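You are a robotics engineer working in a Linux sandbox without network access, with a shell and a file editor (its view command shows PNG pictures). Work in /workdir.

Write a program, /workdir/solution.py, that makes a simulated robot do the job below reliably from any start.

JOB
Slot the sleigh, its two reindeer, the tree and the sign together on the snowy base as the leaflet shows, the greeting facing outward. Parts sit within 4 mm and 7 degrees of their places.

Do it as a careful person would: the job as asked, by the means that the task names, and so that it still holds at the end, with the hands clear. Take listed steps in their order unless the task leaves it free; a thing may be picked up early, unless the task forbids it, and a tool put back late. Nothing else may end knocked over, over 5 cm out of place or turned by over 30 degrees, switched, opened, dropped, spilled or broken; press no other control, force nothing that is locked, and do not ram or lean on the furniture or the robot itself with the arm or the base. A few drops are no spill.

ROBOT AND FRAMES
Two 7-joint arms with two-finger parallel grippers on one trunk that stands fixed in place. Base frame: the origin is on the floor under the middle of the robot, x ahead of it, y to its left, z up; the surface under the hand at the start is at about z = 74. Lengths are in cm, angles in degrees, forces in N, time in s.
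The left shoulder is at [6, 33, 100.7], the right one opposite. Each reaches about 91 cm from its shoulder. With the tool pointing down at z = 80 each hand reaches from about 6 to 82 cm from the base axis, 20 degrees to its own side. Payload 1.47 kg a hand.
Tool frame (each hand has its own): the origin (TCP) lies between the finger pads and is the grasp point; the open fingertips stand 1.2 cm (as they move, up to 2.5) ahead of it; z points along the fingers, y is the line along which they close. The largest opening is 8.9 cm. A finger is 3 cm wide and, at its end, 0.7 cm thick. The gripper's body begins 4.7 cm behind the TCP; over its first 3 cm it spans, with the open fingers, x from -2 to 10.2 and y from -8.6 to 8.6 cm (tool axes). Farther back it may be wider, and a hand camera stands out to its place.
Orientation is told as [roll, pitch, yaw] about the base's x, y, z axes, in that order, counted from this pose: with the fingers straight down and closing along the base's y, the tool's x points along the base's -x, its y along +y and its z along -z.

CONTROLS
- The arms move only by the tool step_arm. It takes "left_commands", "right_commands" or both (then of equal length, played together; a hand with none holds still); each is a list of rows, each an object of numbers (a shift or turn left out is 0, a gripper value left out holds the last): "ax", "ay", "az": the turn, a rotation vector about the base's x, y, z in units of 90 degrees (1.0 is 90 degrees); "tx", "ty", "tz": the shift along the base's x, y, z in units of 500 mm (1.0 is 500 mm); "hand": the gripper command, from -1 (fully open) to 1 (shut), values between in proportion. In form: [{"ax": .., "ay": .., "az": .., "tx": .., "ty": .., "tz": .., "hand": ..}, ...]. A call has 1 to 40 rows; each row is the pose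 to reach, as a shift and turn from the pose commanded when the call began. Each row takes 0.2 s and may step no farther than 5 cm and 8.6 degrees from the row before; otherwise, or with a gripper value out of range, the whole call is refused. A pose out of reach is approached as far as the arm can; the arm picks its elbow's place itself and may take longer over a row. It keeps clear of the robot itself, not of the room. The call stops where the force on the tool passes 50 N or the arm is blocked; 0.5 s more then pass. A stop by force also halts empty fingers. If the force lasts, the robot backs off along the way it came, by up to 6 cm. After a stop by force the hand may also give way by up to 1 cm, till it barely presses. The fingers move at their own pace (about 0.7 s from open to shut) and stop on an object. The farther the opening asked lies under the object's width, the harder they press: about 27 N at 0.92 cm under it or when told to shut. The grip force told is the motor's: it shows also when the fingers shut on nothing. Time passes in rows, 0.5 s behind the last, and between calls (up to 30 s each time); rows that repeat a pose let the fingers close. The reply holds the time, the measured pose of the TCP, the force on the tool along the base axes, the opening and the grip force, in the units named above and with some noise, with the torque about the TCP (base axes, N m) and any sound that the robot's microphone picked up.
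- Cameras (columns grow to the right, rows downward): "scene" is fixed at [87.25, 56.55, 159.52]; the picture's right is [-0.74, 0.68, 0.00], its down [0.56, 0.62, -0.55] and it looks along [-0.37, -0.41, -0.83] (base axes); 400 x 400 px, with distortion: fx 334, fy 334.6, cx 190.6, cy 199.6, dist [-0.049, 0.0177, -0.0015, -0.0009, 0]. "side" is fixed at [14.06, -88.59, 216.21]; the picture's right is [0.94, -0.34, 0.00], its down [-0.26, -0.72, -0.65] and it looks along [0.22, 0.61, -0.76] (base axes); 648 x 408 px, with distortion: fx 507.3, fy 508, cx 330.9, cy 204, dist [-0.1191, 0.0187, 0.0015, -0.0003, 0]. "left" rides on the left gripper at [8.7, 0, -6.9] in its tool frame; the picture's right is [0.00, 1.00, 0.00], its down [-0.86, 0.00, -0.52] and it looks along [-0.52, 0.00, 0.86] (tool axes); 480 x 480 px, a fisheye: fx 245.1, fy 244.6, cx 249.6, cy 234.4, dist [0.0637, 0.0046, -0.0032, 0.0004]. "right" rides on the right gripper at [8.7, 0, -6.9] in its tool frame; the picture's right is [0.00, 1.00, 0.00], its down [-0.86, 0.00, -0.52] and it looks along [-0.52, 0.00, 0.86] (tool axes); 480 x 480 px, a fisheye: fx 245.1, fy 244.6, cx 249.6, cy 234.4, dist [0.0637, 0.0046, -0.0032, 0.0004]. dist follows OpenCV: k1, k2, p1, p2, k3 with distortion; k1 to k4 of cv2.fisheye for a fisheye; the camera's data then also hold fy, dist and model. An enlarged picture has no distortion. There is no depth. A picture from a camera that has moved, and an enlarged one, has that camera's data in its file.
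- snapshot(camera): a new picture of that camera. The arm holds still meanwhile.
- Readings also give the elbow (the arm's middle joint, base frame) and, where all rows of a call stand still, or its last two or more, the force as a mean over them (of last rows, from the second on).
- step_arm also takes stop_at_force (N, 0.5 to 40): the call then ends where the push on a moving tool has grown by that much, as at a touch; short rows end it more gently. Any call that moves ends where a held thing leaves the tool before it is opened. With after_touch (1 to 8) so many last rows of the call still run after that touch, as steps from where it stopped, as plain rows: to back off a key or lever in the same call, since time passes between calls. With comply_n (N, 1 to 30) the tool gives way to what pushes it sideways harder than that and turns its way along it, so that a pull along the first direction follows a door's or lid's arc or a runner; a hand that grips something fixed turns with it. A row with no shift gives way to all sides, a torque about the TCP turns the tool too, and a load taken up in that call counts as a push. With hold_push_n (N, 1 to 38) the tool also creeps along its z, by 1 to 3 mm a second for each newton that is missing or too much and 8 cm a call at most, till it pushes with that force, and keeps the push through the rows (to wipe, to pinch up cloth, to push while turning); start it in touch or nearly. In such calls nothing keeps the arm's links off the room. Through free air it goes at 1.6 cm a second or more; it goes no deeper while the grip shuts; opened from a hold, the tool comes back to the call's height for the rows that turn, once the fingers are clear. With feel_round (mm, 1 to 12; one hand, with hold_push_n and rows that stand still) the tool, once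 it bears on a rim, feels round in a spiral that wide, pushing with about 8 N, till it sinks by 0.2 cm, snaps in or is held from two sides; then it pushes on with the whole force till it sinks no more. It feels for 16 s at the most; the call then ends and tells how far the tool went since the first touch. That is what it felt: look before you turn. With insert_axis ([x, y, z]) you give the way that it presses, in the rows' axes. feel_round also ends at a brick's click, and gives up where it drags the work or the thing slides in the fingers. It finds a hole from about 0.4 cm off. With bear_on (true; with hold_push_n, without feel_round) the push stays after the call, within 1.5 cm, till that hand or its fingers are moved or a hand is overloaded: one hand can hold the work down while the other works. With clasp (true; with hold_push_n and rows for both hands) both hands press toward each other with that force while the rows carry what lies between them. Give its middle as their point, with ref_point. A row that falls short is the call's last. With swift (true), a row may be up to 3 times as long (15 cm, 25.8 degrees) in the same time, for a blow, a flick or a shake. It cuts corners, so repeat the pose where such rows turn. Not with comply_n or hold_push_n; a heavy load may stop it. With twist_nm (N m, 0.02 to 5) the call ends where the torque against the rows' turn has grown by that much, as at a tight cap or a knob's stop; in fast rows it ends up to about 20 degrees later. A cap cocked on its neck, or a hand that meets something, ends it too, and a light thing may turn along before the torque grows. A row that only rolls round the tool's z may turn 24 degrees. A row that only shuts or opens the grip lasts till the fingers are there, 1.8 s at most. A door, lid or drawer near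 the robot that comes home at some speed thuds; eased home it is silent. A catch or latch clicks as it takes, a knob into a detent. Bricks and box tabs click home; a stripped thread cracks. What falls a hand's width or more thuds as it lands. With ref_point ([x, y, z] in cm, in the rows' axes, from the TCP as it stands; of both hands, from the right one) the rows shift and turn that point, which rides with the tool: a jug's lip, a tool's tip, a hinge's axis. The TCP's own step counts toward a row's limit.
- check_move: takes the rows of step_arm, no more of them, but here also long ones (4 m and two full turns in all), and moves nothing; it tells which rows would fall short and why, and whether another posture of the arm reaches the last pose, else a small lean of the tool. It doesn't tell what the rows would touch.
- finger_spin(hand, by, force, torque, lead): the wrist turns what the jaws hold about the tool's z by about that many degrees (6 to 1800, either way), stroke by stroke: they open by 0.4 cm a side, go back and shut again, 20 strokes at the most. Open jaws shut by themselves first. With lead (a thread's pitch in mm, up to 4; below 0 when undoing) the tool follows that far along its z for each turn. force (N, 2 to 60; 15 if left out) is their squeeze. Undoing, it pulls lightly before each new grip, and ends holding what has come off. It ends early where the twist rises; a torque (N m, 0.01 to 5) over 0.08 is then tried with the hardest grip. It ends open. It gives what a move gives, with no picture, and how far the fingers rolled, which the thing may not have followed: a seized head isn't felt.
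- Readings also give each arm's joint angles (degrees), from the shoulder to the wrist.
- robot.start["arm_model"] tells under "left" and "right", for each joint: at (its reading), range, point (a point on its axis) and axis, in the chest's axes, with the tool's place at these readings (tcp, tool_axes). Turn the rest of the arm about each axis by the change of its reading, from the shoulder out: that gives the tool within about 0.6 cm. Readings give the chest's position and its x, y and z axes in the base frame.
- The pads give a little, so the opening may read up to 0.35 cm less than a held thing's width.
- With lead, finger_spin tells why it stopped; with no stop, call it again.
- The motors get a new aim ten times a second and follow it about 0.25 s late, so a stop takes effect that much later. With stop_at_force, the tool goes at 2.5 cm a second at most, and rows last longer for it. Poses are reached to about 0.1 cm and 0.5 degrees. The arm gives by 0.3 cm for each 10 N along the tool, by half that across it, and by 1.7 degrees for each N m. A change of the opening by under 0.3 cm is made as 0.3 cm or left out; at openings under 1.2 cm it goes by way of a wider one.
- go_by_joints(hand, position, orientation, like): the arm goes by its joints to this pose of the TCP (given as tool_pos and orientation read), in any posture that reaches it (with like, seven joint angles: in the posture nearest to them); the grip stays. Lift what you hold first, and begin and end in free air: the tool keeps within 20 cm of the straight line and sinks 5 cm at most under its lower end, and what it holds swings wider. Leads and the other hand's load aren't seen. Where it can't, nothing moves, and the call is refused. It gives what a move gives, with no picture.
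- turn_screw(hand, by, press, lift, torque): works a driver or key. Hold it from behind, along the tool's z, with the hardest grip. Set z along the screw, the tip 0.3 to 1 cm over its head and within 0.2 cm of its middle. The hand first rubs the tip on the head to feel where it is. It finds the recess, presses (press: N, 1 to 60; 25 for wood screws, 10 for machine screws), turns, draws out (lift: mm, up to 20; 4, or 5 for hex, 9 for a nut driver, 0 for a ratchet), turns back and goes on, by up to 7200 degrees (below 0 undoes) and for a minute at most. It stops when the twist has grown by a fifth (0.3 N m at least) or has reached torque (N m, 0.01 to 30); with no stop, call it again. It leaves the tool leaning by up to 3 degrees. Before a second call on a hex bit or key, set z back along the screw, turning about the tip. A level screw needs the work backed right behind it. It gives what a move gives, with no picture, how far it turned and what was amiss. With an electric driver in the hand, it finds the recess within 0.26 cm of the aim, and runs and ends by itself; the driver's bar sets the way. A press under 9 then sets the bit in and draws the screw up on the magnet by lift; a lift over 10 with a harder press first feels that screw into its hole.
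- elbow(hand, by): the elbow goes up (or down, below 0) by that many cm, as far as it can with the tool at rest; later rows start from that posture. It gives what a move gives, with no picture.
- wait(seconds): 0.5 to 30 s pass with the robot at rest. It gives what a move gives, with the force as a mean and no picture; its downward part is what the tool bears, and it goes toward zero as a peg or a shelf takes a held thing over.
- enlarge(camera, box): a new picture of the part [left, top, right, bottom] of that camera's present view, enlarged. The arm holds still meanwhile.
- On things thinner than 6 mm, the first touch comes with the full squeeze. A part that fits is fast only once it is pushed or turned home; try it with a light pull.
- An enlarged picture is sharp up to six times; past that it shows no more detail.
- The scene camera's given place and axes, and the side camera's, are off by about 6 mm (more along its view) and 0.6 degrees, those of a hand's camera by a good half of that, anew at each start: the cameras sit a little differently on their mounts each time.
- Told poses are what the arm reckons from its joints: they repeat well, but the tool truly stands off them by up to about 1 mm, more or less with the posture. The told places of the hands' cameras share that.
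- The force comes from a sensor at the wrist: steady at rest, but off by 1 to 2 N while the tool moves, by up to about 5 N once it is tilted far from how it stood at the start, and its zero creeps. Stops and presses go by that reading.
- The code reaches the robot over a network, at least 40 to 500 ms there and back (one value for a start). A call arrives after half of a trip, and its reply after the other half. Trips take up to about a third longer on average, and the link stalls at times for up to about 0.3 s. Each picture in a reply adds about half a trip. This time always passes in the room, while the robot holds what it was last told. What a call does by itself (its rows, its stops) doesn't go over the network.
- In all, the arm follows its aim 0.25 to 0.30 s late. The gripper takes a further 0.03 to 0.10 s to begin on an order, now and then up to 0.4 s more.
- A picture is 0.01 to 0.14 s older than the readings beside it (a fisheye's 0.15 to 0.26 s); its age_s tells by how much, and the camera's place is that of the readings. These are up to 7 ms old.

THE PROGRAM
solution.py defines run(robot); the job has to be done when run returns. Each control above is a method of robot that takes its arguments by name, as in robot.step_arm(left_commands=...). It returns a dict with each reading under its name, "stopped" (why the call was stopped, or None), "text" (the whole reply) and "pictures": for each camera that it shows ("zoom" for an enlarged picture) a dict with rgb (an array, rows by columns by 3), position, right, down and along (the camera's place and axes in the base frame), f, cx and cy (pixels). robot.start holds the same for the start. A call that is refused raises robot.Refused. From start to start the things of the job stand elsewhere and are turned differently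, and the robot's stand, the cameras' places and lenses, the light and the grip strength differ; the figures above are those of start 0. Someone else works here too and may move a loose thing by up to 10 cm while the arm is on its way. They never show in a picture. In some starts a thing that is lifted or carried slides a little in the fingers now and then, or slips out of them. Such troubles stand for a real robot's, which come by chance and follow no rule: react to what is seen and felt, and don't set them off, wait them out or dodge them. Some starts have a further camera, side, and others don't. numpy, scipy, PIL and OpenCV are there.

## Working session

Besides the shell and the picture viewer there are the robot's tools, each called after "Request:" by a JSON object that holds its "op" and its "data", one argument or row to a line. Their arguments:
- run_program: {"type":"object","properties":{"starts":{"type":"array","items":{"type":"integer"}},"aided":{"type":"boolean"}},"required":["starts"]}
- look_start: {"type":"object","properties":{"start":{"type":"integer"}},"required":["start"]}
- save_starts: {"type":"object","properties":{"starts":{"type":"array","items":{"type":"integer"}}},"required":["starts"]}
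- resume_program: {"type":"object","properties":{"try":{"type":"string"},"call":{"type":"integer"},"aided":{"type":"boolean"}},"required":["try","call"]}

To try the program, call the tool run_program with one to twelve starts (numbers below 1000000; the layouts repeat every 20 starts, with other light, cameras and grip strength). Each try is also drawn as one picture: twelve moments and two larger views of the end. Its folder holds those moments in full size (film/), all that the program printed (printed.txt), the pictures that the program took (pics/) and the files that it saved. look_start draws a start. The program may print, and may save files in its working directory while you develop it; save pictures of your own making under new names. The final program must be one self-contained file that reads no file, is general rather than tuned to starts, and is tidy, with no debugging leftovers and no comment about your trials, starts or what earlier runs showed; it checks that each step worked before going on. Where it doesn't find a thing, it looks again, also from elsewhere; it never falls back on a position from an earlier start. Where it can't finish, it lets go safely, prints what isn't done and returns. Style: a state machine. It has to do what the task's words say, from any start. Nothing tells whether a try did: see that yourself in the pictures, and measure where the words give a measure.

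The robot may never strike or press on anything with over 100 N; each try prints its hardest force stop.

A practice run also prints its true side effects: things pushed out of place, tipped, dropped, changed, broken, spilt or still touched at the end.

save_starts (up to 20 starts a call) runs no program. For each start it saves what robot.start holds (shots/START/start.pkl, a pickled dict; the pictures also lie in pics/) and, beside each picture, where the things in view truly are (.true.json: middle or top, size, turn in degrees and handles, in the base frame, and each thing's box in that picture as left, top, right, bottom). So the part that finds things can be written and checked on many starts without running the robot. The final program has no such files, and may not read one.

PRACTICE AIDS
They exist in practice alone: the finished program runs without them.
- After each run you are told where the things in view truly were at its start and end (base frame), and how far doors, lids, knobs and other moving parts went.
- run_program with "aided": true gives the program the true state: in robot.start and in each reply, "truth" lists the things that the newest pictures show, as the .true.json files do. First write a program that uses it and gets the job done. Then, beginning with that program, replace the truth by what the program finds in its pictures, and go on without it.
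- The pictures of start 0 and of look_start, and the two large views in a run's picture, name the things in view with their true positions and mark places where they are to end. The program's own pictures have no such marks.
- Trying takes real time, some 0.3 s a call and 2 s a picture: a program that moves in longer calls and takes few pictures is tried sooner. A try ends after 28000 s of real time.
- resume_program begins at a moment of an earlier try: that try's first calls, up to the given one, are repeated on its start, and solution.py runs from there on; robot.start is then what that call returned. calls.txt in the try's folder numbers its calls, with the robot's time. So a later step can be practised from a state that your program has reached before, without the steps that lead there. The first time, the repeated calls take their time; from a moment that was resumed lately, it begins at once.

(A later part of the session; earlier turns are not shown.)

```bash
cd /workdir; cat src/f_*.py
```

```text
# ------------------------------------------------------------------ the job

PATIENCE = 20
HOME_GAP = 0.08


def descent(T, height, aside=(0, 0), fade=1., gentle=()):
    """Rows down to T from this height; they are short near the gentle heights, where a touch may come.

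    They keep to one side of T by the given shift, which fades out below the given height.
    """
    poses = []
    while True:
        poses.append(flat(*np.multiply(aside, np.clip(height / fade, 0, 1)), height) @ T)
        if height <= 0:
            return poses[:1] + poses + [T, T]
        height = max(height - (.15 if any(-.3 < height - h < .45 for h in gentle) else .4), 0)


def beside(arm, T, distance):
    """The pose shifted along its closing line, toward the shoulder."""
    return shifted(T, T[:3, 1] * distance * np.sign(T[:3, 1] @ (arm.shoulder - T[:3, 3])))


def backed_off(T, distance):
    return T @ flat(0, 0, -distance)


def lower_onto(arm, T, top):
    """Goes over T and comes down on it, gently from where the fingertips pass this height."""
    height, way = max(top + arm.hang([T]) + 1 - T[2, 3], 1), way_out(T)
    above = shifted(T, way * height / way[2])
    over = at_height(above, max(arm.pose[2, 3], above[2, 3]))
    arm.must(arm.follow(arm.line(arm.pose, over) + arm.line(over, above, pace=2.5)))
    arm.must(arm.follow(descent(T, height, (above - T)[:2, 3], height), stop_at_force=5))


def withdraw(arm, opening):
    """Opens the fingers, draws them off, and steps aside for a look."""
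    arm.held = None
    arm.grip(opening)
    start = arm.aim
    way = way_out(start)
    up = shifted(start, way * max(arm.clear_height(start) - start[2, 3], 2) / way[2])
    arm.must(arm.follow(arm.line(start, up, pace=2) + arm.line(up, at_height(beside(arm, up, 7), up[2, 3]))))


def closes_on(arm, width):
    """Shuts the fingers. Returns whether they stopped on something of this width."""
    arm.grip(0)
    return abs(arm.width - width + .05) < .13 if width == PLY else abs(arm.width - width + .15) < .5


def slide(rig, slab, move):
    """Takes hold of the base or a rack and slides it over the table to move(its pose). Returns whether it did."""
    arm, opening, grasp = plan_slide(rig, slab, move(slab.pose))
    arm.other.park()
    T = slab.pose @ grasp
    arm.travel(at_height(beside(arm, T, 4.5), arm.clear_height(T)), opening)
    if not sight(rig, arm, slab, apply(slab.pose, grasp[:3, 3] * [1, 1, 0])):
        find_again(rig, arm, slab)
        return False
    start, target = slab.pose, move(slab.pose)
    lower_onto(arm, start @ grasp, near(rig.obstacles(), T[:3, 3], 3)[:, 2].max(initial=start[2, 3] + RAIL_HEIGHT))
    if not closes_on(arm, PLY if slab is rig.base else 2 * RAIL_SPAN):
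        raise Trouble('the fingers found no hold on the ' + slab.name)
    grasp = inv(start) @ arm.aim
    shift, turn = difference(target, start)
    path = between(start, target, int(np.linalg.norm(shift) / .45 + abs(turn[2]) / 1.5) + 2)
    arm.follow([T @ grasp for T in path + path[-1:]], stop_at_force=20)
    moved = arm.pose @ inv(grasp)
    slab.local = flat(*moved[:2, 3], start[2, 3], yaw_of(moved))
    slab.drawn += start[0, 3] - moved[0, 3]
    withdraw(arm, opening)
    if not sight(rig, arm, slab, apply(slab.pose, grasp[:3, 3] * [1, 1, 0])):
        find_again(rig, arm, slab)
    return True


class Job:
    """The state machine. Each state is a method that returns the next state, or None at the end."""

    def __init__(self, robot):
        self.rig = Rig(robot)
        self.todo, self.failed = list(self.rig.parts), []
        self.uncalibrated = list(self.rig.arms.values())
        self.visits = collections.Counter()
        self.part = self.plan = self.sighted = self.meeting = None
        self.lean, self.catches, self.inspections = (0, 0), 0, 0

    def run(self):
        state = self.stretch
        while state is not None:
            self.visits[state, self.part] += 1
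            try:
                state = state() if self.visits[state, self.part] <= PATIENCE else self.give_up(state)
            except Dropped as trouble:
                print('Trouble:', trouble)
                state = self.choose
            except Trouble as trouble:
                print('Trouble:', trouble)
                state = self.recover
        left = self.failed + self.todo
        print('Not done: ' + ', '.join(part.name for part in left) if left else 'All parts are in place.')

    @property
    def arm(self):
        return self.plan.arm

    @property
    def holder(self):
        return next((arm for arm in self.rig.arms.values() if arm.held is not None), None)

    @property
    def seated(self):
        """The tool's pose when the held part is home."""
        return self.rig.base.pose @ self.plan.goal @ inv(self.part.local)

    def tries(self, state):
        return self.visits[state, self.part]

    def places(self):
        """The points over the base that are still to be reached, each with its arm; the next one comes first."""
        arms = {part: self.rig.arms[part.rack.side] for part in [self.part] + self.todo}
        arms[self.part] = self.arm.other if self.plan.goal is None else self.arm
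        return [(arm, apply(part.goal, part.top) + (part.travel + 1) * UP) for part, arm in arms.items()]

    def base_is_far(self):
        """Whether sliding the base helps: for all places once it has a first part to hold it by, later for the next."""
        base, places = self.rig.base, self.places()
        mounted = len(self.rig.parts) - len(self.todo + self.failed)
        urgent = places if mounted == 1 else places[:1]
        excess = overreach(base.pose, urgent)
        return (mounted > 0 and self.tries(self.draw_base) < 3 and excess > (.5 if mounted == 1 else 1.5)
                and overreach(base_target(self.rig, places), urgent) + 1 < excess)

    def rack_excess(self):
        """By how much the rack that bears the next part stands too far off."""
        part, rack = self.part, self.part.parent
        if rack not in self.rig.racks.values() or self.tries(self.draw_rack) > 3:
            return 0
        point = apply(part.local, part.top - 2 * UP) if part.shelved else apply(part.local, part.middle) + 2 * UP
        return overreach(rack.pose, [(self.rig.arms[rack.side], point)])

    def post_watcher(self):
        seated = self.rig.base.pose @ self.plan.goal @ self.plan.grasp
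        watch(self.arm.other, seated[:3, 3], seated[:3, 1])

    # -- getting ready

    def stretch(self):
        """Brings both arms into an easy posture."""
        for arm in self.rig.arms.values():
            arm.unwind()
        return self.choose

    def choose(self):
        """Decides what comes next; parts are taken in the leaflet's order."""
        if any(slab.local is None for slab in self.rig.slabs):
            return self.survey
        if self.uncalibrated:
            return self.calibrate
        ready = [part for part in self.todo if not set(part.mates) & set(self.todo + self.failed)]
        if not ready:
            self.part = None
            return self.inspect if self.inspections < 3 else self.restore
        self.part = part = ready[0]
        if not part.shelved and self.sighted is not part:
            return self.seek
        if self.rack_excess() > .5:
            return self.draw_rack
        self.plan = plan_direct(self.rig, part) or plan_relay(self.rig, part)
        if self.plan is None:
            return self.postpone
        return self.draw_base if self.base_is_far() else self.approach

    def survey(self):
        """Finds the base and both racks, and the table's near edge."""
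        rig, views = self.rig, []
        for lookout in LOOKOUTS:
            for arm in rig.arms.values():
                arm.travel(arm.on_own_side(*lookout))
            views += [arm.snapshot() for arm in rig.arms.values()]
            missing = [slab for slab in rig.slabs if slab.local is None and not search(rig, slab, views[-2:])]
            if not missing:
                rig.edge = table_edge(TableMap(views, TABLE_Z, xs=(10, 45))) or rig.edge
                return self.choose
        raise Trouble('the ' + missing[0].name + ' is not to be seen')

    def calibrate(self):
        """Finds how one hand's camera sits on its mount."""
        arm = self.uncalibrated[-1]
        if calibrate(self.rig, arm):
            self.uncalibrated.pop()
        else:
            find_again(self.rig, arm, self.rig.base)
        return self.choose

    def draw_base(self):
        """Slides the base to where the arms reach the places on it."""
        target, self.sighted = base_target(self.rig, self.places()), None
        slide(self.rig, self.rig.base, lambda start: target)
        return self.choose

    def draw_rack(self):
        """Slides a rack nearer until the arm reaches the next part."""
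        far, self.sighted = self.rack_excess() + .5, None
        slide(self.rig, self.part.parent, lambda start: flat(-far, 0) @ start)
        return self.choose

    # -- slotting one part in

    def approach(self):
        """Goes over the part and finds just where it stands in its rack."""
        rig, arm, part = self.rig, self.arm, self.part
        pick = part.pose @ self.plan.grasp
        arm.travel(at_height(beside(arm, pick, 4.5), arm.clear_height(pick)), opening_for(self.plan.width))
        if not part.shelved:
            return self.grip
        if self.plan.goal is not None:
            self.post_watcher()
        view = sight(rig, arm, part.rack, part.centre)
        if view is None:
            find_again(rig, arm, part.rack)
            return self.choose
        if fit([view], [part], rig.scene, slider(part, (0, 1)), (.5, .1), (1.5, 0)).share() > .55:
            return self.grip
        part.lose()
        return self.choose

    def grip(self):
        """Takes the part and lifts it off."""
        rig, arm, part, self.sighted = self.rig, self.arm, self.part, None
        pick, shelved, part.shelved = part.pose @ self.plan.grasp, part.shelved, False
        around = apply(part.pose, part.rim) if shelved else near(rig.obstacles(), pick[:3, 3], 12)
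        lower_onto(arm, pick, around[:, 2].max())
        if not closes_on(arm, self.plan.width):
            raise Trouble('the fingers did not close on the ' + part.name)
        shift, angle = part.misfit(rig.base)
        arm.take(part, self.plan.grasp)
        if self.plan.goal is not None and abs(shift[:2]).max() < .8 and shift[2] < part.depth and angle < 15:
            self.plan = self.plan._replace(goal=min(part.goals, key=lambda goal: abs(rig.base.pose @ goal - part.pose).sum()))
            self.post_watcher()
            return self.insert
        arm.must(arm.move(shifted(arm.aim, 1.5 * way_out(pick)), pace=.5))
        return self.carry

    def carry(self):
        """Brings the part over its place; finds just where that is, and how the part sits between the pads."""
        rig, arm, part = self.rig, self.arm, self.part
        if self.plan.goal is None:
            return self.meet
        T = self.seated
        arm.travel(at_height(T, max(arm.clear_height(T), T[2, 3] + part.travel + 2)))
        self.post_watcher()
        if not sight(rig, arm, rig.base, apply(rig.base.pose, self.plan.goal[:3, 3])):
            find_again(rig, arm, rig.base)
            return self.carry
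        view = side_view(rig, arm.other, part.centre - 4 * UP, 190)
        if view is not None and fit_slip(rig, arm, view) is not None:
            if part.name == 'sign' and self.tries(self.carry) < 4 and faces_wrong_way(rig, view, part):
                part.local = part.local @ flat(0, 0, 0, 180)
                return self.carry
        if not can_place(rig, part, self.plan.width, inv(part.local), self.plan.goal, 0):
            self.plan = self.plan._replace(goal=None)
            return self.meet
        return self.aim

    def aim(self):
        """Lowers the part to just above its slots and looks once more, also at how its mates lean."""
        rig, arm, part, goal = self.rig, self.arm, self.part, self.plan.goal
        hover = raised(self.seated, part.travel + 1)
        arm.must(arm.follow(arm.line(arm.pose, hover, pace=2) + [hover]))
        view = sight(rig, arm, rig.base, apply(rig.base.pose, goal[:3, 3]))
        if view is None:
            return self.carry
        side, leans = side_view(rig, arm.other, part.centre), []
        if side is not None:
            fit_slip(rig, arm, side)
        axes, priors = ((0, 1, 5), (.15, .15, 2)) if part.name == 'seat' else ((1, 3, 5), (.1, .3, .3))
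        fit([view], [part], rig.scene, slider(part, axes, part.middle), priors)
        for mate in part.mates:
            mate.local, joint = mate.goal, raised(goal, part.depth)[:3, 3]
            match = fit([view] + [side] * (side is not None), [mate], rig.scene, slider(mate, (0, 3), (0, 0, .45)),
                        (.1 if mate.mates else .02, 1.5), (0, 2.5))
            leans.append(apply(mate.local @ inv(mate.goal), joint) - joint)
            mate.local = mate.goal
            if match.count() > 60 and match.share() < .25:
                mate.lose()
                self.todo.insert(0, mate)
                return self.put_down
        self.lean, self.catches = (rig.base.pose[:3, :3] @ np.mean(leans or [0 * UP], 0))[:2], 0
        return self.insert

    def insert(self):
        """Slides the part down until it is home or catches."""
        T, part = raised(self.seated, HOME_GAP), self.part
        way = descent(T, self.arm.pose[2, 3] - T[2, 3], self.lean, part.depth, (part.travel + .1, part.depth + .1, .1))
        self.arm.follow(way, stop_at_force=6)
        return self.gauge

    def gauge(self):
        """Looks from the side whether the part is home, or has given way between the pads."""
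        view = side_view(self.rig, self.arm.other, self.part.centre)
        slip = fit_slip(self.rig, self.arm, view) if view is not None else None
        shift, angle = self.part.misfit(self.rig.base)
        if shift[2] < .25 and angle < 3:
            return self.release
        return self.insert if slip is not None and slip > .25 else self.feel

    def feel(self):
        """Feels round for the slot where the part has caught; where that does not help, it aims anew."""
        arm, base, start = self.arm, self.rig.base, self.arm.pose
        self.catches += 1
        if self.catches > 3:
            arm.must(arm.move(raised(self.seated, self.part.travel + 2), pace=.6))
            return self.carry if self.tries(self.aim) % 3 else self.put_down
        arm.step([{}] * 2, hold_push_n=9, feel_round=3 if self.catches < 3 else 5, insert_axis=[0, 0, -1])
        shift = (arm.pose - start)[:3, 3]
        if shift[2] < -.2:
            base.local = flat(*shift[:2]) @ base.local
        return self.insert

    def release(self):
        """Lets go and draws the hand clear."""
        self.part.goal = self.plan.goal
        self.part.attach(self.rig.base, self.part.goal)
        withdraw(self.arm, opening_for(self.plan.width))
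        return self.check

    def check(self):
        """Looks from above and from the side whether the part sits in its place."""
        rig, part = self.rig, self.part
        views = [sight(rig, self.arm, rig.base, part.centre), side_view(rig, self.arm.other, part.centre)]
        if sits_right(rig, part, [view for view in views if view is not None]):
            self.todo.remove(part)
        else:
            part.lose()
        return self.choose

    # -- passing a part from hand to hand

    def meet(self):
        """Brings the held part to where the other hand can take it by a grasp that fits."""
        rig, giver, part = self.rig, self.arm, self.part
        giver.other.park()
        giver.travel(at_height(giver.pose, giver.clear_height(giver.pose)))
        fit_load(rig, giver, [giver.look(part.centre, 380)])
        meeting = plan_meeting(rig, giver, part, inv(part.local), self.plan.width)
        if meeting is None:
            return self.put_down
        _, self.meeting, T = meeting
        giver.travel(T @ inv(part.local))
        giver.other.travel(backed_off(T @ self.meeting.grasp, 13), opening_for(self.meeting.width) + .8)
        return self.hand_over

    def hand_over(self):
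        """The other hand looks, closes in and takes the part; then the first lets go."""
        rig, giver, part, plan = self.rig, self.arm, self.part, self.meeting
        taker = plan.arm
        for distance in (13, 7):
            T = backed_off(part.pose @ plan.grasp, distance)
            taker.must(taker.follow(taker.line(taker.pose, T, pace=2) + [T]))
            if not fit_load(rig, giver, [giver.look(part.centre, 380), taker.look(part.centre, 260)]):
                return self.back_away
        T = part.pose @ plan.grasp
        if not hands_clear(inv(part.local), self.plan.width, plan.grasp, plan.width, .1):
            return self.back_away
        way = [backed_off(T, distance) for distance in np.r_[7, np.linspace(7, 0, 15), 0]]
        if taker.follow(way, stop_at_force=4) or not closes_on(taker, plan.width):
            return self.back_away
        opening, self.plan = opening_for(self.plan.width), plan
        taker.take(part, plan.grasp)
        giver.grip(opening)
        giver.must(giver.move(backed_off(giver.aim, 12), pace=1.5))
        giver.park()
        return self.carry

    def back_away(self):
        """Takes the other hand off a part that it could not take."""
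        taker = self.arm.other
        taker.grip(opening_for(self.meeting.width) + .8)
        taker.must(taker.move(backed_off(self.part.pose @ self.meeting.grasp, 15), pace=1.5))
        return self.meet if self.tries(self.back_away) % 2 else self.put_down

    # -- when something has gone wrong

    def recover(self):
        """Frees the hands and brings them into an easy posture; a held part stays held."""
        for arm in sorted(self.rig.arms.values(), key=lambda arm: arm.held is not None):
            if arm.held is None and arm.pose[2, 3] < arm.clear_height(arm.pose) - 1:
                withdraw(arm, min(arm.rounded_width + 1, FULL_OPENING))
            arm.unwind()
        return self.choose if self.holder is None else self.carry

    def seek(self):
        """Looks for a part that is not where it ought to be: where it last was, then farther and farther off."""
        rig, part = self.rig, self.part
        part.lose()
        last = apply(part.last_pose, part.middle)
        spots = [last] + [last + [x, y, 0] for x, y in ((-13, 0), (0, 13), (0, -13), (9, 0))]
        for spot in spots + [slab.pose[:3, 3] for slab in (part.rack, rig.base)]:
            if look_round(rig, part, np.r_[spot[:2], TABLE_Z + 2]):
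                shift, angle = part.misfit(rig.base)
                if np.linalg.norm(shift) < .3 and angle < 5:
                    part.attach(rig.base, part.goal)
                    self.todo.remove(part)
                self.sighted = part
                return self.choose
        return self.give_up(self.seek)

    def postpone(self):
        """Leaves a part that no hand can get at until the others have made room."""
        if self.tries(self.postpone) > 2:
            return self.give_up(self.postpone)
        self.todo.remove(self.part)
        self.todo.append(self.part)
        self.sighted = None
        return self.choose

    def put_down(self):
        """Lays the held part on a free spot of the table."""
        rig, arm = self.rig, self.holder
        part, spot = arm.held, free_spot(rig, arm)
        arm.other.park()
        T = tool_at(spot, yaw_and_tilt(arm.pose)[0])
        T = raised(T, arm.hang([T]) - .5)
        arm.travel(raised(T, 4))
        arm.follow(descent(T, 4), stop_at_force=3)
        part.lose()
        withdraw(arm, opening_for(min(arm.width, 7.8)))
        return self.choose

    def give_up(self, state):
        """Leaves the present part undone and goes on with the others, or ends."""
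        if self.part in self.todo:
            self.todo.remove(self.part)
            self.failed.append(self.part)
            self.visits.clear()
            return self.choose if self.holder is None else self.put_down
        return None if state in (self.finish, self.recover) else self.finish

    # -- ending

    def inspect(self):
        """Looks the whole scene over from both sides; parts that are off go back on the list."""
        rig, views = self.rig, []
        for arm in rig.arms.values():
            for end in (-9, 9):
                focus = apply(rig.base.pose, (end, 0, 3))
                hover_over(arm, focus, 90 * np.sign(end), 34, 25)
                views.append(sight(rig, arm, rig.base, focus))
            arm.park()
        views = [view for view in views if view is not None]
        off = [part for part in rig.parts if part not in self.todo + self.failed and not sits_right(rig, part, views, True)]
        for part in off:
            part.lose()
        self.todo = off + self.todo
        self.inspections += 1 if off else 3
        return self.choose

    def restore(self):
        """Slides the racks back to where they stood."""
        for rack in self.rig.racks.values():
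            if rack.drawn > 2:
                slide(self.rig, rack, lambda start: flat(rack.drawn, 0) @ start)
                return self.restore
        return self.finish

    def finish(self):
        """Lets go of whatever is held and parks the arms."""
        if self.holder is not None:
            self.put_down()
        for arm in self.rig.arms.values():
            arm.park()
        return None


def run(robot):
    Job(robot).run()
```

```bash
cd /workdir; cat dev/footer.py dev/sum.py dev/lib.py dev/show.py dev/x4.py; ls runs | tail; ls runs/016_start0 | head -20
```

```text
# ---- development aids
import pickle, sys, time, traceback
np.set_printoptions(precision=2, suppress=True, linewidth=220)
_log = open('log.txt', 'w'); _S = dict(t=0, n=0, job=None, calls=0)
def log(*a): print('%6.1f' % _S['t'], *a, file=_log, flush=True)
def _par(b): return None if b.parent is None else getattr(b.parent, 'name', None) or b.parent.side
_view = Arm.view
def view(self, picture):
    v = _view(self, picture); _S['n'] += 1; v.n = _S['n']; v.rgb = picture['rgb']; g = self.rig
    p = {k: w for k, w in picture.items() if k != 'rgb'}; p['png'] = cv2.imencode('.png', picture['rgb'])[1]
    v.rec = dict(truth=_S.get('truth'), pic=p, side=self.side, t=_S['t'], state=_S.get('state'), part=_S.get('part'),
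                 arms={s: (a.pose, a.width, a.mount_error) for s, a in g.arms.items()}, edge=g.edge,
                 bodies=[(_par(b), b.local) for b in (g.base, *g.racks.values(), *g.parts)], goals=[p.goal for p in g.parts])
    pickle.dump(v.rec, open('v%03d.pkl' % v.n, 'wb'))
    return v
Arm.view = view
_fit = fit
def fit(views, targets, scene, place, priors, spans=None, reach=4):
    t = time.process_time(); m = _fit(views, targets, scene, place, priors, spans, reach)
    log('   fit', sys._getframe(1).f_code.co_name, [v.n for v in views], targets[0].name, 'x', m.x, 'sp', m.spread, 'share %.2f' % m.share(), m.count(), 'sup', m.support)
    return m
_call = Rig.call
def call(self, control, **kw):
    _S['calls'] += 1
    try: r = _call(self, control, **kw)
    except Trouble as e: log('REFUSED', control, e); raise
    _S['t'] = r.get('t', _S['t'])
    if control not in ('snapshot', 'enlarge'):
        side = kw.get('hand') or ('left' if 'left_commands' in kw else 'right'); a = self.arms[side]; j = _S['job']; extra = ''
        if a.held is not None and j.plan.goal is not None and _S.get('state') in ('aim', 'insert', 'feel'):
            e = inv(self.base.pose @ j.plan.goal) @ a.held.pose; extra = 'err %s %s' % ((10 * e[:3, 3]).round(1), turn_of(e).round(1))
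        txt = [l.replace('the force on the tool changed by as much as was asked', 'FORCE')[:70] for l in r['text'].split('\n') if not l.startswith(('left', 'right', 'chest', 't:'))]
        log('  ', side, len(kw.get(side + '_commands', [])) or control, {k: v for k, v in kw.items() if k in ('stop_at_force', 'feel_round')} or '', a.pose[:3, 3], 'tilt %d' % tilt_of(a.pose), 'j', a.joints.round().astype(int), 'r%d' % a.roll_at(a.pose), 'w', a.width, 'F', np.array(r[side + '_wrist_force']), extra, txt or '')
    if 'truth' in r and control in ('snapshot', 'enlarge'):
        _S['truth'] = r['truth']['things'] if isinstance(r['truth'], dict) else r['truth']
    return r
Rig.call = call
def _true(p):
    c = [t for t in _S.get('truth') or [] if p.name.rstrip('s') in t['name']]
    if c and p.local is not None:
        t = min(c, key=lambda t: np.linalg.norm(t['centre'] - p.centre)); z = apply(p.pose, p.rim)[:, 2]
        log('   TRUE', p.name, ((t['centre'] - p.centre) @ p.pose[:3, :3]).round(1), t['centre'], t['yaw'], t['tilt'], t['foot_top_z'], 'model %.1f %.1f' % (z.min(), z.max()))
def _dump(j):
    g = j.rig; ix = lambda p: None if p is None else g.parts.index(p)
    pl = lambda p: p and (p.arm.side, *p[1:])
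    return dict(bodies=[(_par(b), b.local) for b in g.slabs + g.parts], drawn=[s.drawn for s in g.slabs], edge=g.edge,
                parts=[(p.goal, p.shelved, p.last_pose) for p in g.parts], mounts={s: (a.mount_error, a.held_width, a.aim) for s, a in g.arms.items()},
                todo=[ix(p) for p in j.todo], part=ix(j.part), sighted=ix(j.sighted), plan=pl(j.plan), meeting=pl(j.meeting), lean=j.lean, catches=j.catches)
_states = {}
def _wrap(name, f):
    def g(self, *a):
        _S['job'] = self; _S['state'] = name; _S['part'] = self.part and self.rig.parts.index(self.part); t0 = time.process_time()
        log(name.upper(), self.part and (self.part.name, _S['part']), '#%d' % _S['calls'])
        if name in ('choose', 'carry', 'meet', 'aim'):
            _states[_S['calls'], name] = _dump(self); pickle.dump(_states, open('states.pkl', 'wb'))
        try: return f(self, *a)
        except Trouble as e: log('TROUBLE', e); raise
        except Exception: log('CRASH', traceback.format_exc()); raise
        finally:
            if time.process_time() - t0 > 4: log('   cpu %.0f s' % (time.process_time() - t0))
            if name in ('carry', 'aim', 'gauge', 'check', 'seek', 'meet', 'hand_over', 'approach') and self.part: _true(self.part)
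            if name == 'choose' and self.part and self.plan and not self.part.shelved and self.sighted is self.part:
                T = self.part.pose @ self.plan.grasp
                log('   plan', self.plan.arm.side, 'w %.2f' % self.plan.width, 'direct' if self.plan.goal is not None else 'relay', 'at', self.plan.grasp[:3, 3], 'z', self.plan.grasp[:3, 2], 'y', self.plan.grasp[:3, 1], 'tilt %d' % tilt_of(T))
            if name == 'seek' and self.part.local is not None:
                p = self.part; log('   found', p.centre, 'slope %d' % np.degrees(np.arccos(abs(p.pose[2, :3] @ p.normal))), 'up', p.pose[:3, 2], 'on', _par(p))
            if name in ('calibrate',): log('mounts', [np.r_[a.mount_error[:3, 3], turn_of(a.mount_error)] for a in self.rig.arms.values()])
            if name in ('survey', 'draw_base', 'draw_rack', 'calibrate', 'restore'): log('slabs', [b.local is not None and np.r_[b.pose[:3, 3], yaw_of(b.pose)] for b in self.rig.slabs], self.rig.edge)
    g.__name__ = name
    return g
_HELPERS = ('run', 'places', 'rack_excess', 'base_is_far', 'post_watcher', 'tries')
def _wrap_all():
    for _n, _f in list(vars(Job).items()):
        if callable(_f) and _n not in _HELPERS and not _n.startswith('_'): setattr(Job, _n, _wrap(_n, _f))
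import sys,re,glob
AB=dict(APPROACH='a',GRIP='g',CARRY='c',AIM='m',INSERT='i',GAUGE='u',FEEL='F',RELEASE='r',CHECK='k',CHOOSE='')
verbose='-v' in sys.argv
for pat in [a for a in sys.argv[1:] if a!='-v']:
  for d in sorted(glob.glob(f'/workdir/runs/{pat}*')):
    out=[]; cur=None; L=open(d+'/log.txt').read().split('\n')
    for l in L:
        m=re.match(r"\s*([\d.]+) ([A-Z_]+) (None|\('([a-z ]+)', (\d+)\))",l)
        if m and m.group(2)!='TRUE':
            st=m.group(2)
            if st=='CHOOSE': continue
            key=m.group(5)
            if key!=cur or not out: out.append('\n  '*verbose+' | %s:'%((m.group(4) or '')[:5]+(key or ''))); cur=key
            out[-1]+=AB.get(st,' '+st.lower()+' ')
        elif 'TROUBLE' in l or 'CRASH' in l or 'REFUSED' in l: out[-1]+='<%s>'%l[7:60]
        elif 'fit fit_slip' in l:
            x=[float(v) for v in re.search(r'x \[([^\]]*)\]',l).group(1).split()]; sh=float(re.search(r'share ([\d.]+)',l).group(1))
            if verbose or max(abs(x[0]),abs(x[1]),abs(x[2])/8)>.25 or sh<.66: out[-1]+='(%.2f %.2f %.1f s%.2f)'%(*x,sh)
        elif 'fit sits_right' in l:
            x=[float(v) for v in re.search(r'x \[([^\]]*)\]',l).group(1).split()]; sh=float(re.search(r'share ([\d.]+)',l).group(1))
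            if verbose or max(map(abs,x[:3]))>.2 or max(map(abs,x[3:]))>3 or sh<.7: out[-1]+='[%s %s s%.2f]'%(re.search(r'\] ([a-z ]+) x',l).group(1)[:5],' '.join('%.2f'%v for v in x[:3])+' '+' '.join('%.1f'%v for v in x[3:]),sh)
        elif 'fit side_view' in l:
            sh=float(re.search(r'share ([\d.]+)',l).group(1))
            if sh<.6: out[-1]+='{side %.2f}'%sh
        elif ' plan ' in l: out[-1]+='{%s}'%' '.join(l.split()[2:6]+l.split()[-2:])
        elif ' found ' in l: out[-1]+='{%s}'%re.sub(r'up \[.*\] ','',' '.join(l.split()[2:]))
    s=''.join(out)
    if not verbose: s=re.sub(r' \| [a-z ]+\d+:agcmiurk(?= \|)','.',s)
    print(d.split('/')[-1],s,'\n')
import sys,glob,pickle,json,time,os
import numpy as np
np.set_printoptions(precision=3,suppress=True,linewidth=200)
for _f in sorted(glob.glob('/workdir/src/[a-z]_*.py')): exec(compile(open(_f).read(),_f,'exec'))
def load(pat): return [pickle.load(open(f,'rb')) for f in sorted(glob.glob(pat))]
def toolT(r,h):
    T=np.eye(4); T[:3,:3]=Rotation.from_euler('xyz',r[h+'_orientation'],degrees=True).as_matrix(); T=T@DOWN; T[:3,3]=r[h+'_tool_pos']; return T
class FakeArm:
    def __init__(s,six=np.zeros(6)): s.mount_error=twist(np.array(six,float))
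CAL0={'left':FakeArm([-0.231,-0.424,-0.075,0.19,-0.791,-0.135]),'right':FakeArm([-0.254,0.194,0.498,-0.026,-0.208,0.221])}
def handbody(r,h):
    b=Body(h+' hand',hand_solids(r[h+'_width']),2); b.local=toolT(r,h); return b
def mkview(p,arms=CAL0,r=None):
    r=r or p['read']; h=min(('left','right'),key=lambda h:np.linalg.norm((toolT(r,h)@CAMERA_MOUNT)[:3,3]-p['position']))
    v=View(p,arms[h],toolT(r,h),[handbody(r,k) for k in('left','right')]); v.rgb=p['rgb']; v.side=h; return v
def overlay(v,targets,scene,k=2,gamma=.8):
    im=cv2.resize(((v.rgb/255.)**gamma*255).astype(np.uint8),None,fx=k,fy=k,interpolation=cv2.INTER_CUBIC)
    e=Edges(v,targets,scene)
    if len(e):
        o,f=e.measure(3)
        for p,a,b in zip(e.pixels,o,f):
            cv2.circle(im,tuple(np.rint(((p+.5)*k-.5)*16).astype(int)),12,(0,255,0) if b and abs(a)<.7 else (255,255,0) if b and abs(a)<1.5 else (255,0,0),-1,cv2.LINE_AA,4)
    return im
def save(name,ims,n=2):
    ims=list(ims)
    while len(ims)%n: ims.append(ims[0]*0)
    cv2.imwrite('/workdir/tmp/'+name,np.vstack([np.hstack(ims[i:i+n]) for i in range(0,len(ims),n)])[...,::-1])
def world():
    base=make_base(); racks={s:make_rack(s) for s in('left','right')}
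    parts=[Part(k,racks[r],a,b,c) for k,r,a,b,c in LEAFLET]; return base,racks,parts

class Rb:
    class Refused(Exception): pass
    start=pickle.load(open('/workdir/shots/0/start.pkl','rb'))
def rundir(run): return glob.glob(f'/workdir/runs/{run}')[0] if '_' in str(run) else glob.glob(f'/workdir/runs/{int(run):03d}_*')[0]
def rec(run,n,g=None):
    r=pickle.load(open(f'{rundir(run)}/v{n:03d}.pkl','rb')); fresh=g is None; g=g or Rig(Rb())
    for s,(T,w,M) in r['arms'].items():
        a=g.arms[s]; a.width=w; a.body=Body('hand',hand_solids(round(float(np.clip(w,0,8.88)),1)),2); a.body.local=T
        if fresh: a.mount_error=M
    if fresh:
        names={'base':g.base,'left rack':g.racks['left'],'right rack':g.racks['right'],None:None,**g.arms}
        for b,(par,L) in zip((g.base,*g.racks.values(),*g.parts),r['bodies']):
            b.parent,b.local=names[par],L
            if par in g.arms: g.arms[par].held=b
        for b,G in zip(g.parts,r.get('goals',[])): b.goal=G
        for b in g.parts: b.shelved=b.parent is b.rack and abs(b.local-b.home)[:3,:3].max()<1e-6
        g.edge=r.get('edge',25)
    p=dict(r['pic']); p['rgb']=cv2.imdecode(p['png'],1); v=g.arms[r['side']].view(p); v.rgb=p['rgb']; v.rec=r
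    return g,v
from lib import *
run=sys.argv[1]; raw='raw' in sys.argv; ims=[]; ns=[a for a in sys.argv[2:] if a!='raw']
for n in ns:
    g,v=rec(run,int(n)); k=2 if len(ns)<=4 else 1
    im=cv2.resize(v.rgb,None,fx=k,fy=k,interpolation=cv2.INTER_CUBIC) if raw else overlay(v,g.scene,g.scene,k)
    cv2.putText(im,'%s %s %s'%(n,v.rec['state'],v.rec['part']),(5,18),0,.6,(255,0,255),2); ims.append(im)
save('s.png',ims,min(len(ims),2 if len(ns)<=4 else 4))

def run(robot):
    robot.start['pictures']={s:robot.snapshot(camera=s)['pictures'][s] for s in ('left','right')}
    g=Rig(robot); a=g.arms['right']
    def show(tag):
        r=robot.snapshot(camera='scene'); th=r['truth']['things'] if isinstance(r['truth'],dict) else r['truth']
        B=flat(*[t for t in th if 'base' in t['name']][0]['centre'][:2],75.6,-162)
        print(tag,a.pose[:3,3],a.force,[(t['name'][-9:],apply(inv(B),t['centre']).round(2).tolist(),t['tilt'],t['foot_top_z']) for t in th if any(k in t['name'] for k in('antler','deer')) and abs(apply(inv(B),t['centre'])[1]+3)<1])
    show('hover'); T=raised(a.pose,-2.55)
    a.follow(descent(a,raised(T,.2),[1.6,.8])); show('0.2 above')
    a.follow([T,T]); show('home')
    a.grip(1.3); show('open')
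    robot.wait(seconds=3); show('wait')
    a.move(raised(T,5),pace=1); show('up')
    robot.wait(seconds=20); show('wait')
    a.move(T,pace=1); a.grip(0); show('regrip'); a.follow([raised(T,-.3)]*3); show('pushed'); a.follow([T]*3); show('back'); a.grip(1.3); show('open'); a.move(raised(T,5),pace=1); show('up')
    a.move(T,pace=1); a.grip(0); show('regrip'); a.follow([raised(T,-.3)]*3); show('pushed'); a.grip(1.3); show('open'); a.move(raised(T,5),pace=1); show('up')
012_start28
012_start29
012_start31
012_start32
012_start34
013_start27
014_start27
015_start26
016_start0
016_start27
calls.txt
film
film.png
log.txt
pics
printed.txt
solution.py
states.pkl
v001.pkl
v002.pkl
v003.pkl
v004.pkl
v005.pkl
v006.pkl
v007.pkl
v008.pkl
v009.pkl
v010.pkl
v011.pkl
v012.pkl
```

```bash
cd /workdir; export PYTHONDONTWRITEBYTECODE=1; python dev/sum.py 016; grep -n "APPROACH ('leg', 7)" -A48 runs/016_start0/log.txt | cut -c1-220
```

```text
016_start0  | : stretch  survey  calibrate  calibrate . | wall1: draw_base agcmiurk...... | leg8:agcmiuFiurk | leg9:agcmiuFiurk...... | tall 16:agcmiuFiuFiu(-0.02 -0.31 0.2 s0.95)rk. | sign18:agcm(0.02 -0.05 -0.1 s0.63)(0.02 -0.05 -0.1 s0.63)iu(0.04 -0.02 -0.1 s0.55)(0.04 -0.02 -0.1 s0.55)rk | : inspect [leg 0.04 0.02 0.22 0.0 2.6 -1.4 s0.98][leg -0.07 0.08 0.27 -0.0 0.3 -0.8 s0.85][leg -0.04 0.04 0.26 -0.1 1.1 -0.7 s0.92][antle -0.01 0.00 0.23 -0.5 0.9 -0.2 s0.80][tall  -0.14 0.13 0.08 -0.2 -0.5 -3.1 s0.77] restore  finish  

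016_start27  | : stretch  survey  calibrate  calibrate . | wall1: draw_base agcmiuFiurk...... | leg8:agcm(0.11 0.00 -2.5 s1.00)iu(-0.09 0.14 2.5 s0.68)rk | leg9:agc(0.07 0.05 -2.9 s0.97)m(-0.05 -0.04 2.2 s1.00)iu(-0.05 0.17 2.2 s0.97)rk | leg10:agcm(0.10 0.02 -2.3 s0.95)iu(-0.08 0.02 2.1 s0.79)(-0.25 0.00 8.1 s0.56)rk..... | tall 16:agcmiuFiu(-0.14 -0.31 2.3 s0.97)rk. | sign18:agcm(0.06 -0.02 -0.0 s0.49)(0.06 -0.02 -0.0 s0.49)iurk | : inspect  restore  finish  

371: 381.2 APPROACH ('leg', 7) #182
372- 388.2    left 27  [34.96 43.62 99.46] tilt 3 j [-12 -35  -5 144  -7  70  50] r47 w 1.27 F [-0.3  0.3 -0.1]  
373- 390.0    left 6  [ 34.06  50.04 101.03] tilt 0 j [-21 -30  -9 137  -4  72  63] r58 w 1.27 F [-0.5 -0.2  0. ]  
374- 395.1    right 22  [45.3  -8.44 90.6 ] tilt 0 j [ -1   4  33 124  -2  53 -43] r-44 w 1.27 F [-0.2  0.   0.1]  
375- 401.2    left 27  [ 29.96  25.27 104.22] tilt 19 j [ 34 -66  -8 156 -14  72 -37] r-46 w 1.27 F [-0.3 -0.1  0.1]  
376- 406.2    left 22  [ 26.8    6.26 106.69] tilt 34 j [  72  -45   -2  146  -34   65 -108] r-107 w 1.27 F [-0.2 -0.3  0.1]  
377- 406.2    fit refit [71] right rack x [0.05 0.1  0.01 0.02] sp [0.01 0.01 0.01 0.03] share 0.98 771 sup [0.98 0.99 0.98 0.99]
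378- 406.2    fit approach [71] leg x [-0.02 -0.  ] sp [0.02 0.01] share 0.99 199 sup [0.99 0.99]
379- 406.2    TRUE leg [ 0.1 -0.  -0. ] [49.7, -9.6, 78.2] -104.0 90 [75.3, 81.0] model 75.4 81.1
380- 406.2 GRIP ('leg', 7) #188
381- 408.4    right 7  [49.71 -9.52 84.55] tilt 0 j [  0  16  29 120 -11  46 -40] r-48 w 1.27 F [0.  0.2 0.1]  
382- 412.2    right 16 {'stop_at_force': 5} [49.76 -9.53 79.93] tilt 0 j [  2  22  27 122 -16  40 -38] r-48 w 1.27 F [-0.1  0.1  0.1]  
383- 413.2    right 1  [49.76 -9.53 79.93] tilt 0 j [  2  22  27 122 -15  40 -37] r-48 w 0.32 F [-0.1  0.3  0.1]  
384- 414.8    right 5  [49.73 -9.49 81.43] tilt 0 j [  1  20  28 122 -14  42 -38] r-48 w 0.28 F [ 0.   0.2 -0.2]  
385- 414.8 CARRY ('leg', 7) #192
386- 417.9    right 12  [56.35  1.08 91.89] tilt 0 j [ 12  32  30  85 -17  67 -40] r-50 w 0.28 F [ 0.1  0.1 -0.1]  
387- 417.9    fit refit [72] base x [-0.05  0.1  -0.03  0.57] sp [0.01 0.01 0.01 0.04] share 0.94 708 sup [0.88 0.96 0.88 0.96]
388- 417.9    fit side_view [73] base x [-0.27  0.01 -0.03  0.17  0.52 -0.25] sp [0.03 0.04 0.04 0.05 0.04 0.09] share 0.91 684 sup [0.89 0.92 0.89 0.93 0.9  0.9 ]
389- 417.9    fit fit_slip [73] leg x [ 0.03  0.08 -1.76] sp [0.04 0.02 1.24] share 0.99 103 sup [0.99 0.99 0.99]
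390- 417.9    TRUE leg [ 0.1 -0.   0.1] [56.3, 1.0, 90.2] -95.0 90 [87.3, 93.0] model 87.2 93.0
391- 417.9 AIM ('leg', 7) #195
392- 420.9    right 9  [56.25  1.12 81.16] tilt 1 j [ 10  40  30  93 -22  52 -38] r-51 w 0.28 F [0.1 0.  0. ] err [ 0.  -0.8 18.4] [-0.1 -0.1  0.1] 
393- 420.9    fit refit [74] base x [-0.03 -0.02  0.04 -0.02] sp [0.   0.01 0.01 0.04] share 0.96 617 sup [0.94 0.98 0.92 0.97]
394- 420.9    fit side_view [75] base x [-0.27  0.04 -0.08  0.19  0.49 -0.26] sp [0.03 0.04 0.03 0.05 0.03 0.07] share 0.88 489 sup [0.9  0.79 0.73 0.81 0.9  0.91]
395- 420.9    fit fit_slip [75] leg x [-0.09  0.    1.43] sp [0.05 0.02 1.49] share 0.99 80 sup [0.98 1.   0.99]
396- 420.9    fit aim [74] leg x [-0.04  0.03  0.01] sp [0.01 0.28 0.3 ] share 1.00 29 sup [1. 1. 1.]
397- 420.9    TRUE leg [ 0.  -0.   0.1] [56.2, 1.1, 79.5] -95.0 90 [76.6, 82.4] model 76.5 82.2
398- 420.9 INSERT ('leg', 7) #198
399- 424.6    right 13 {'stop_at_force': 6} [56.33  1.26 79.43] tilt 0 j [ 12  42  28  92 -23  52 -37] r-50 w 0.28 F [-0.2 -0.1  0.1] err [-0.2  0.1  0.7] [ 0.2 -0.1 -0. ] 
400- 424.6 GAUGE ('leg', 7) #199
401- 424.6    fit side_view [76] base x [-0.27  0.04 -0.07  0.19  0.49 -0.23] sp [0.03 0.04 0.03 0.05 0.03 0.07] share 0.88 512 sup [0.9  0.8  0.76 0.83 0.9  0.91]
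402- 424.6    fit fit_slip [76] leg x [-0.   -0.   -1.34] sp [0.13 0.07 4.44] share 0.95 21 sup [0.94 0.99 0.95]
403- 424.6    fit fit_slip [76] leg x [-0.09 -0.03  1.61] sp [0.02 0.05 0.6 ] share 0.96 27 sup [0.96 1.   0.95]
404- 424.6    TRUE leg [0.  0.  0.1] [56.3, 1.2, 77.7] -95.0 90 [74.9, 80.6] model 74.8 80.5
405- 424.6 RELEASE ('leg', 7) #200
406- 425.9    right 1  [56.34  1.26 79.44] tilt 0 j [ 12  42  28  92 -23  52 -37] r-50 w 1.27 F [0.  0.1 0.1]  
407- 428.9    right 12  [49.29  1.82 89.89] tilt 0 j [  9  23  34 102 -15  58 -36] r-46 w 1.27 F [ 0.1  0.  -0.1]  
408- 428.9 CHECK ('leg', 7) #202
409- 428.9    fit refit [77] base x [-0.02  0.06 -0.03 -0.02] sp [0.01 0.01 0.01 0.05] share 0.94 715 sup [0.91 0.96 0.95 0.93]
410- 428.9    fit side_view [78] base x [-0.22  0.01 -0.11  0.18  0.5  -0.21] sp [0.03 0.03 0.03 0.04 0.03 0.06] share 0.91 585 sup [0.92 0.83 0.79 0.85 0.92 0.92]
411- 428.9    fit sits_right [77, 78] leg x [ 0.01 -0.    0.   -0.09 -0.2   1.  ] sp [0.01 0.01 0.02 0.28 0.24 0.41] share 0.99 377 sup [0.99 1.   0.99 1.   0.98 1.  ]
412- 428.9    TRUE leg [0.  0.  0.1] [56.3, 1.2, 77.6] -95.0 90 [74.8, 80.5] model 74.7 80.4
413- 428.9 CHOOSE ('leg', 7) #204
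414- 428.9 APPROACH ('leg', 8) #204
415- 431.7    right 8  [ 43.74 -15.3   89.92] tilt 0 j [ -5  -6  30 134   4  51 -54] r-51 w 1.27 F [0. 0. 0.]  
416- 433.0    left 3  [ 29.96   6.22 106.66] tilt 34 j [  71  -42   -6  145  -37   61 -111] r-112 w 1.27 F [-0.6 -0.5  0.1]  
417- 433.0    fit refit [79] right rack x [ 0.01 -0.11  0.    0.23] sp [0.01 0.01 0.01 0.03] share 0.98 1170 sup [0.98 0.98 0.99 0.97]
418- 433.0    fit approach [79] leg x [ 0.01 -0.  ] sp [0.02 0.01] share 0.99 199 sup [0.99 0.99]
419- 433.0    TRUE leg [ 0.  0. -0.] [48.0, -16.4, 78.2] -104.0 90 [75.3, 81.0] model 75.4 81.1
```

```bash
cd /workdir/dev; export PYTHONDONTWRITEBYTECODE=1; python show.py 016_start0 73 75 76 78
```

```text
(no output)
```

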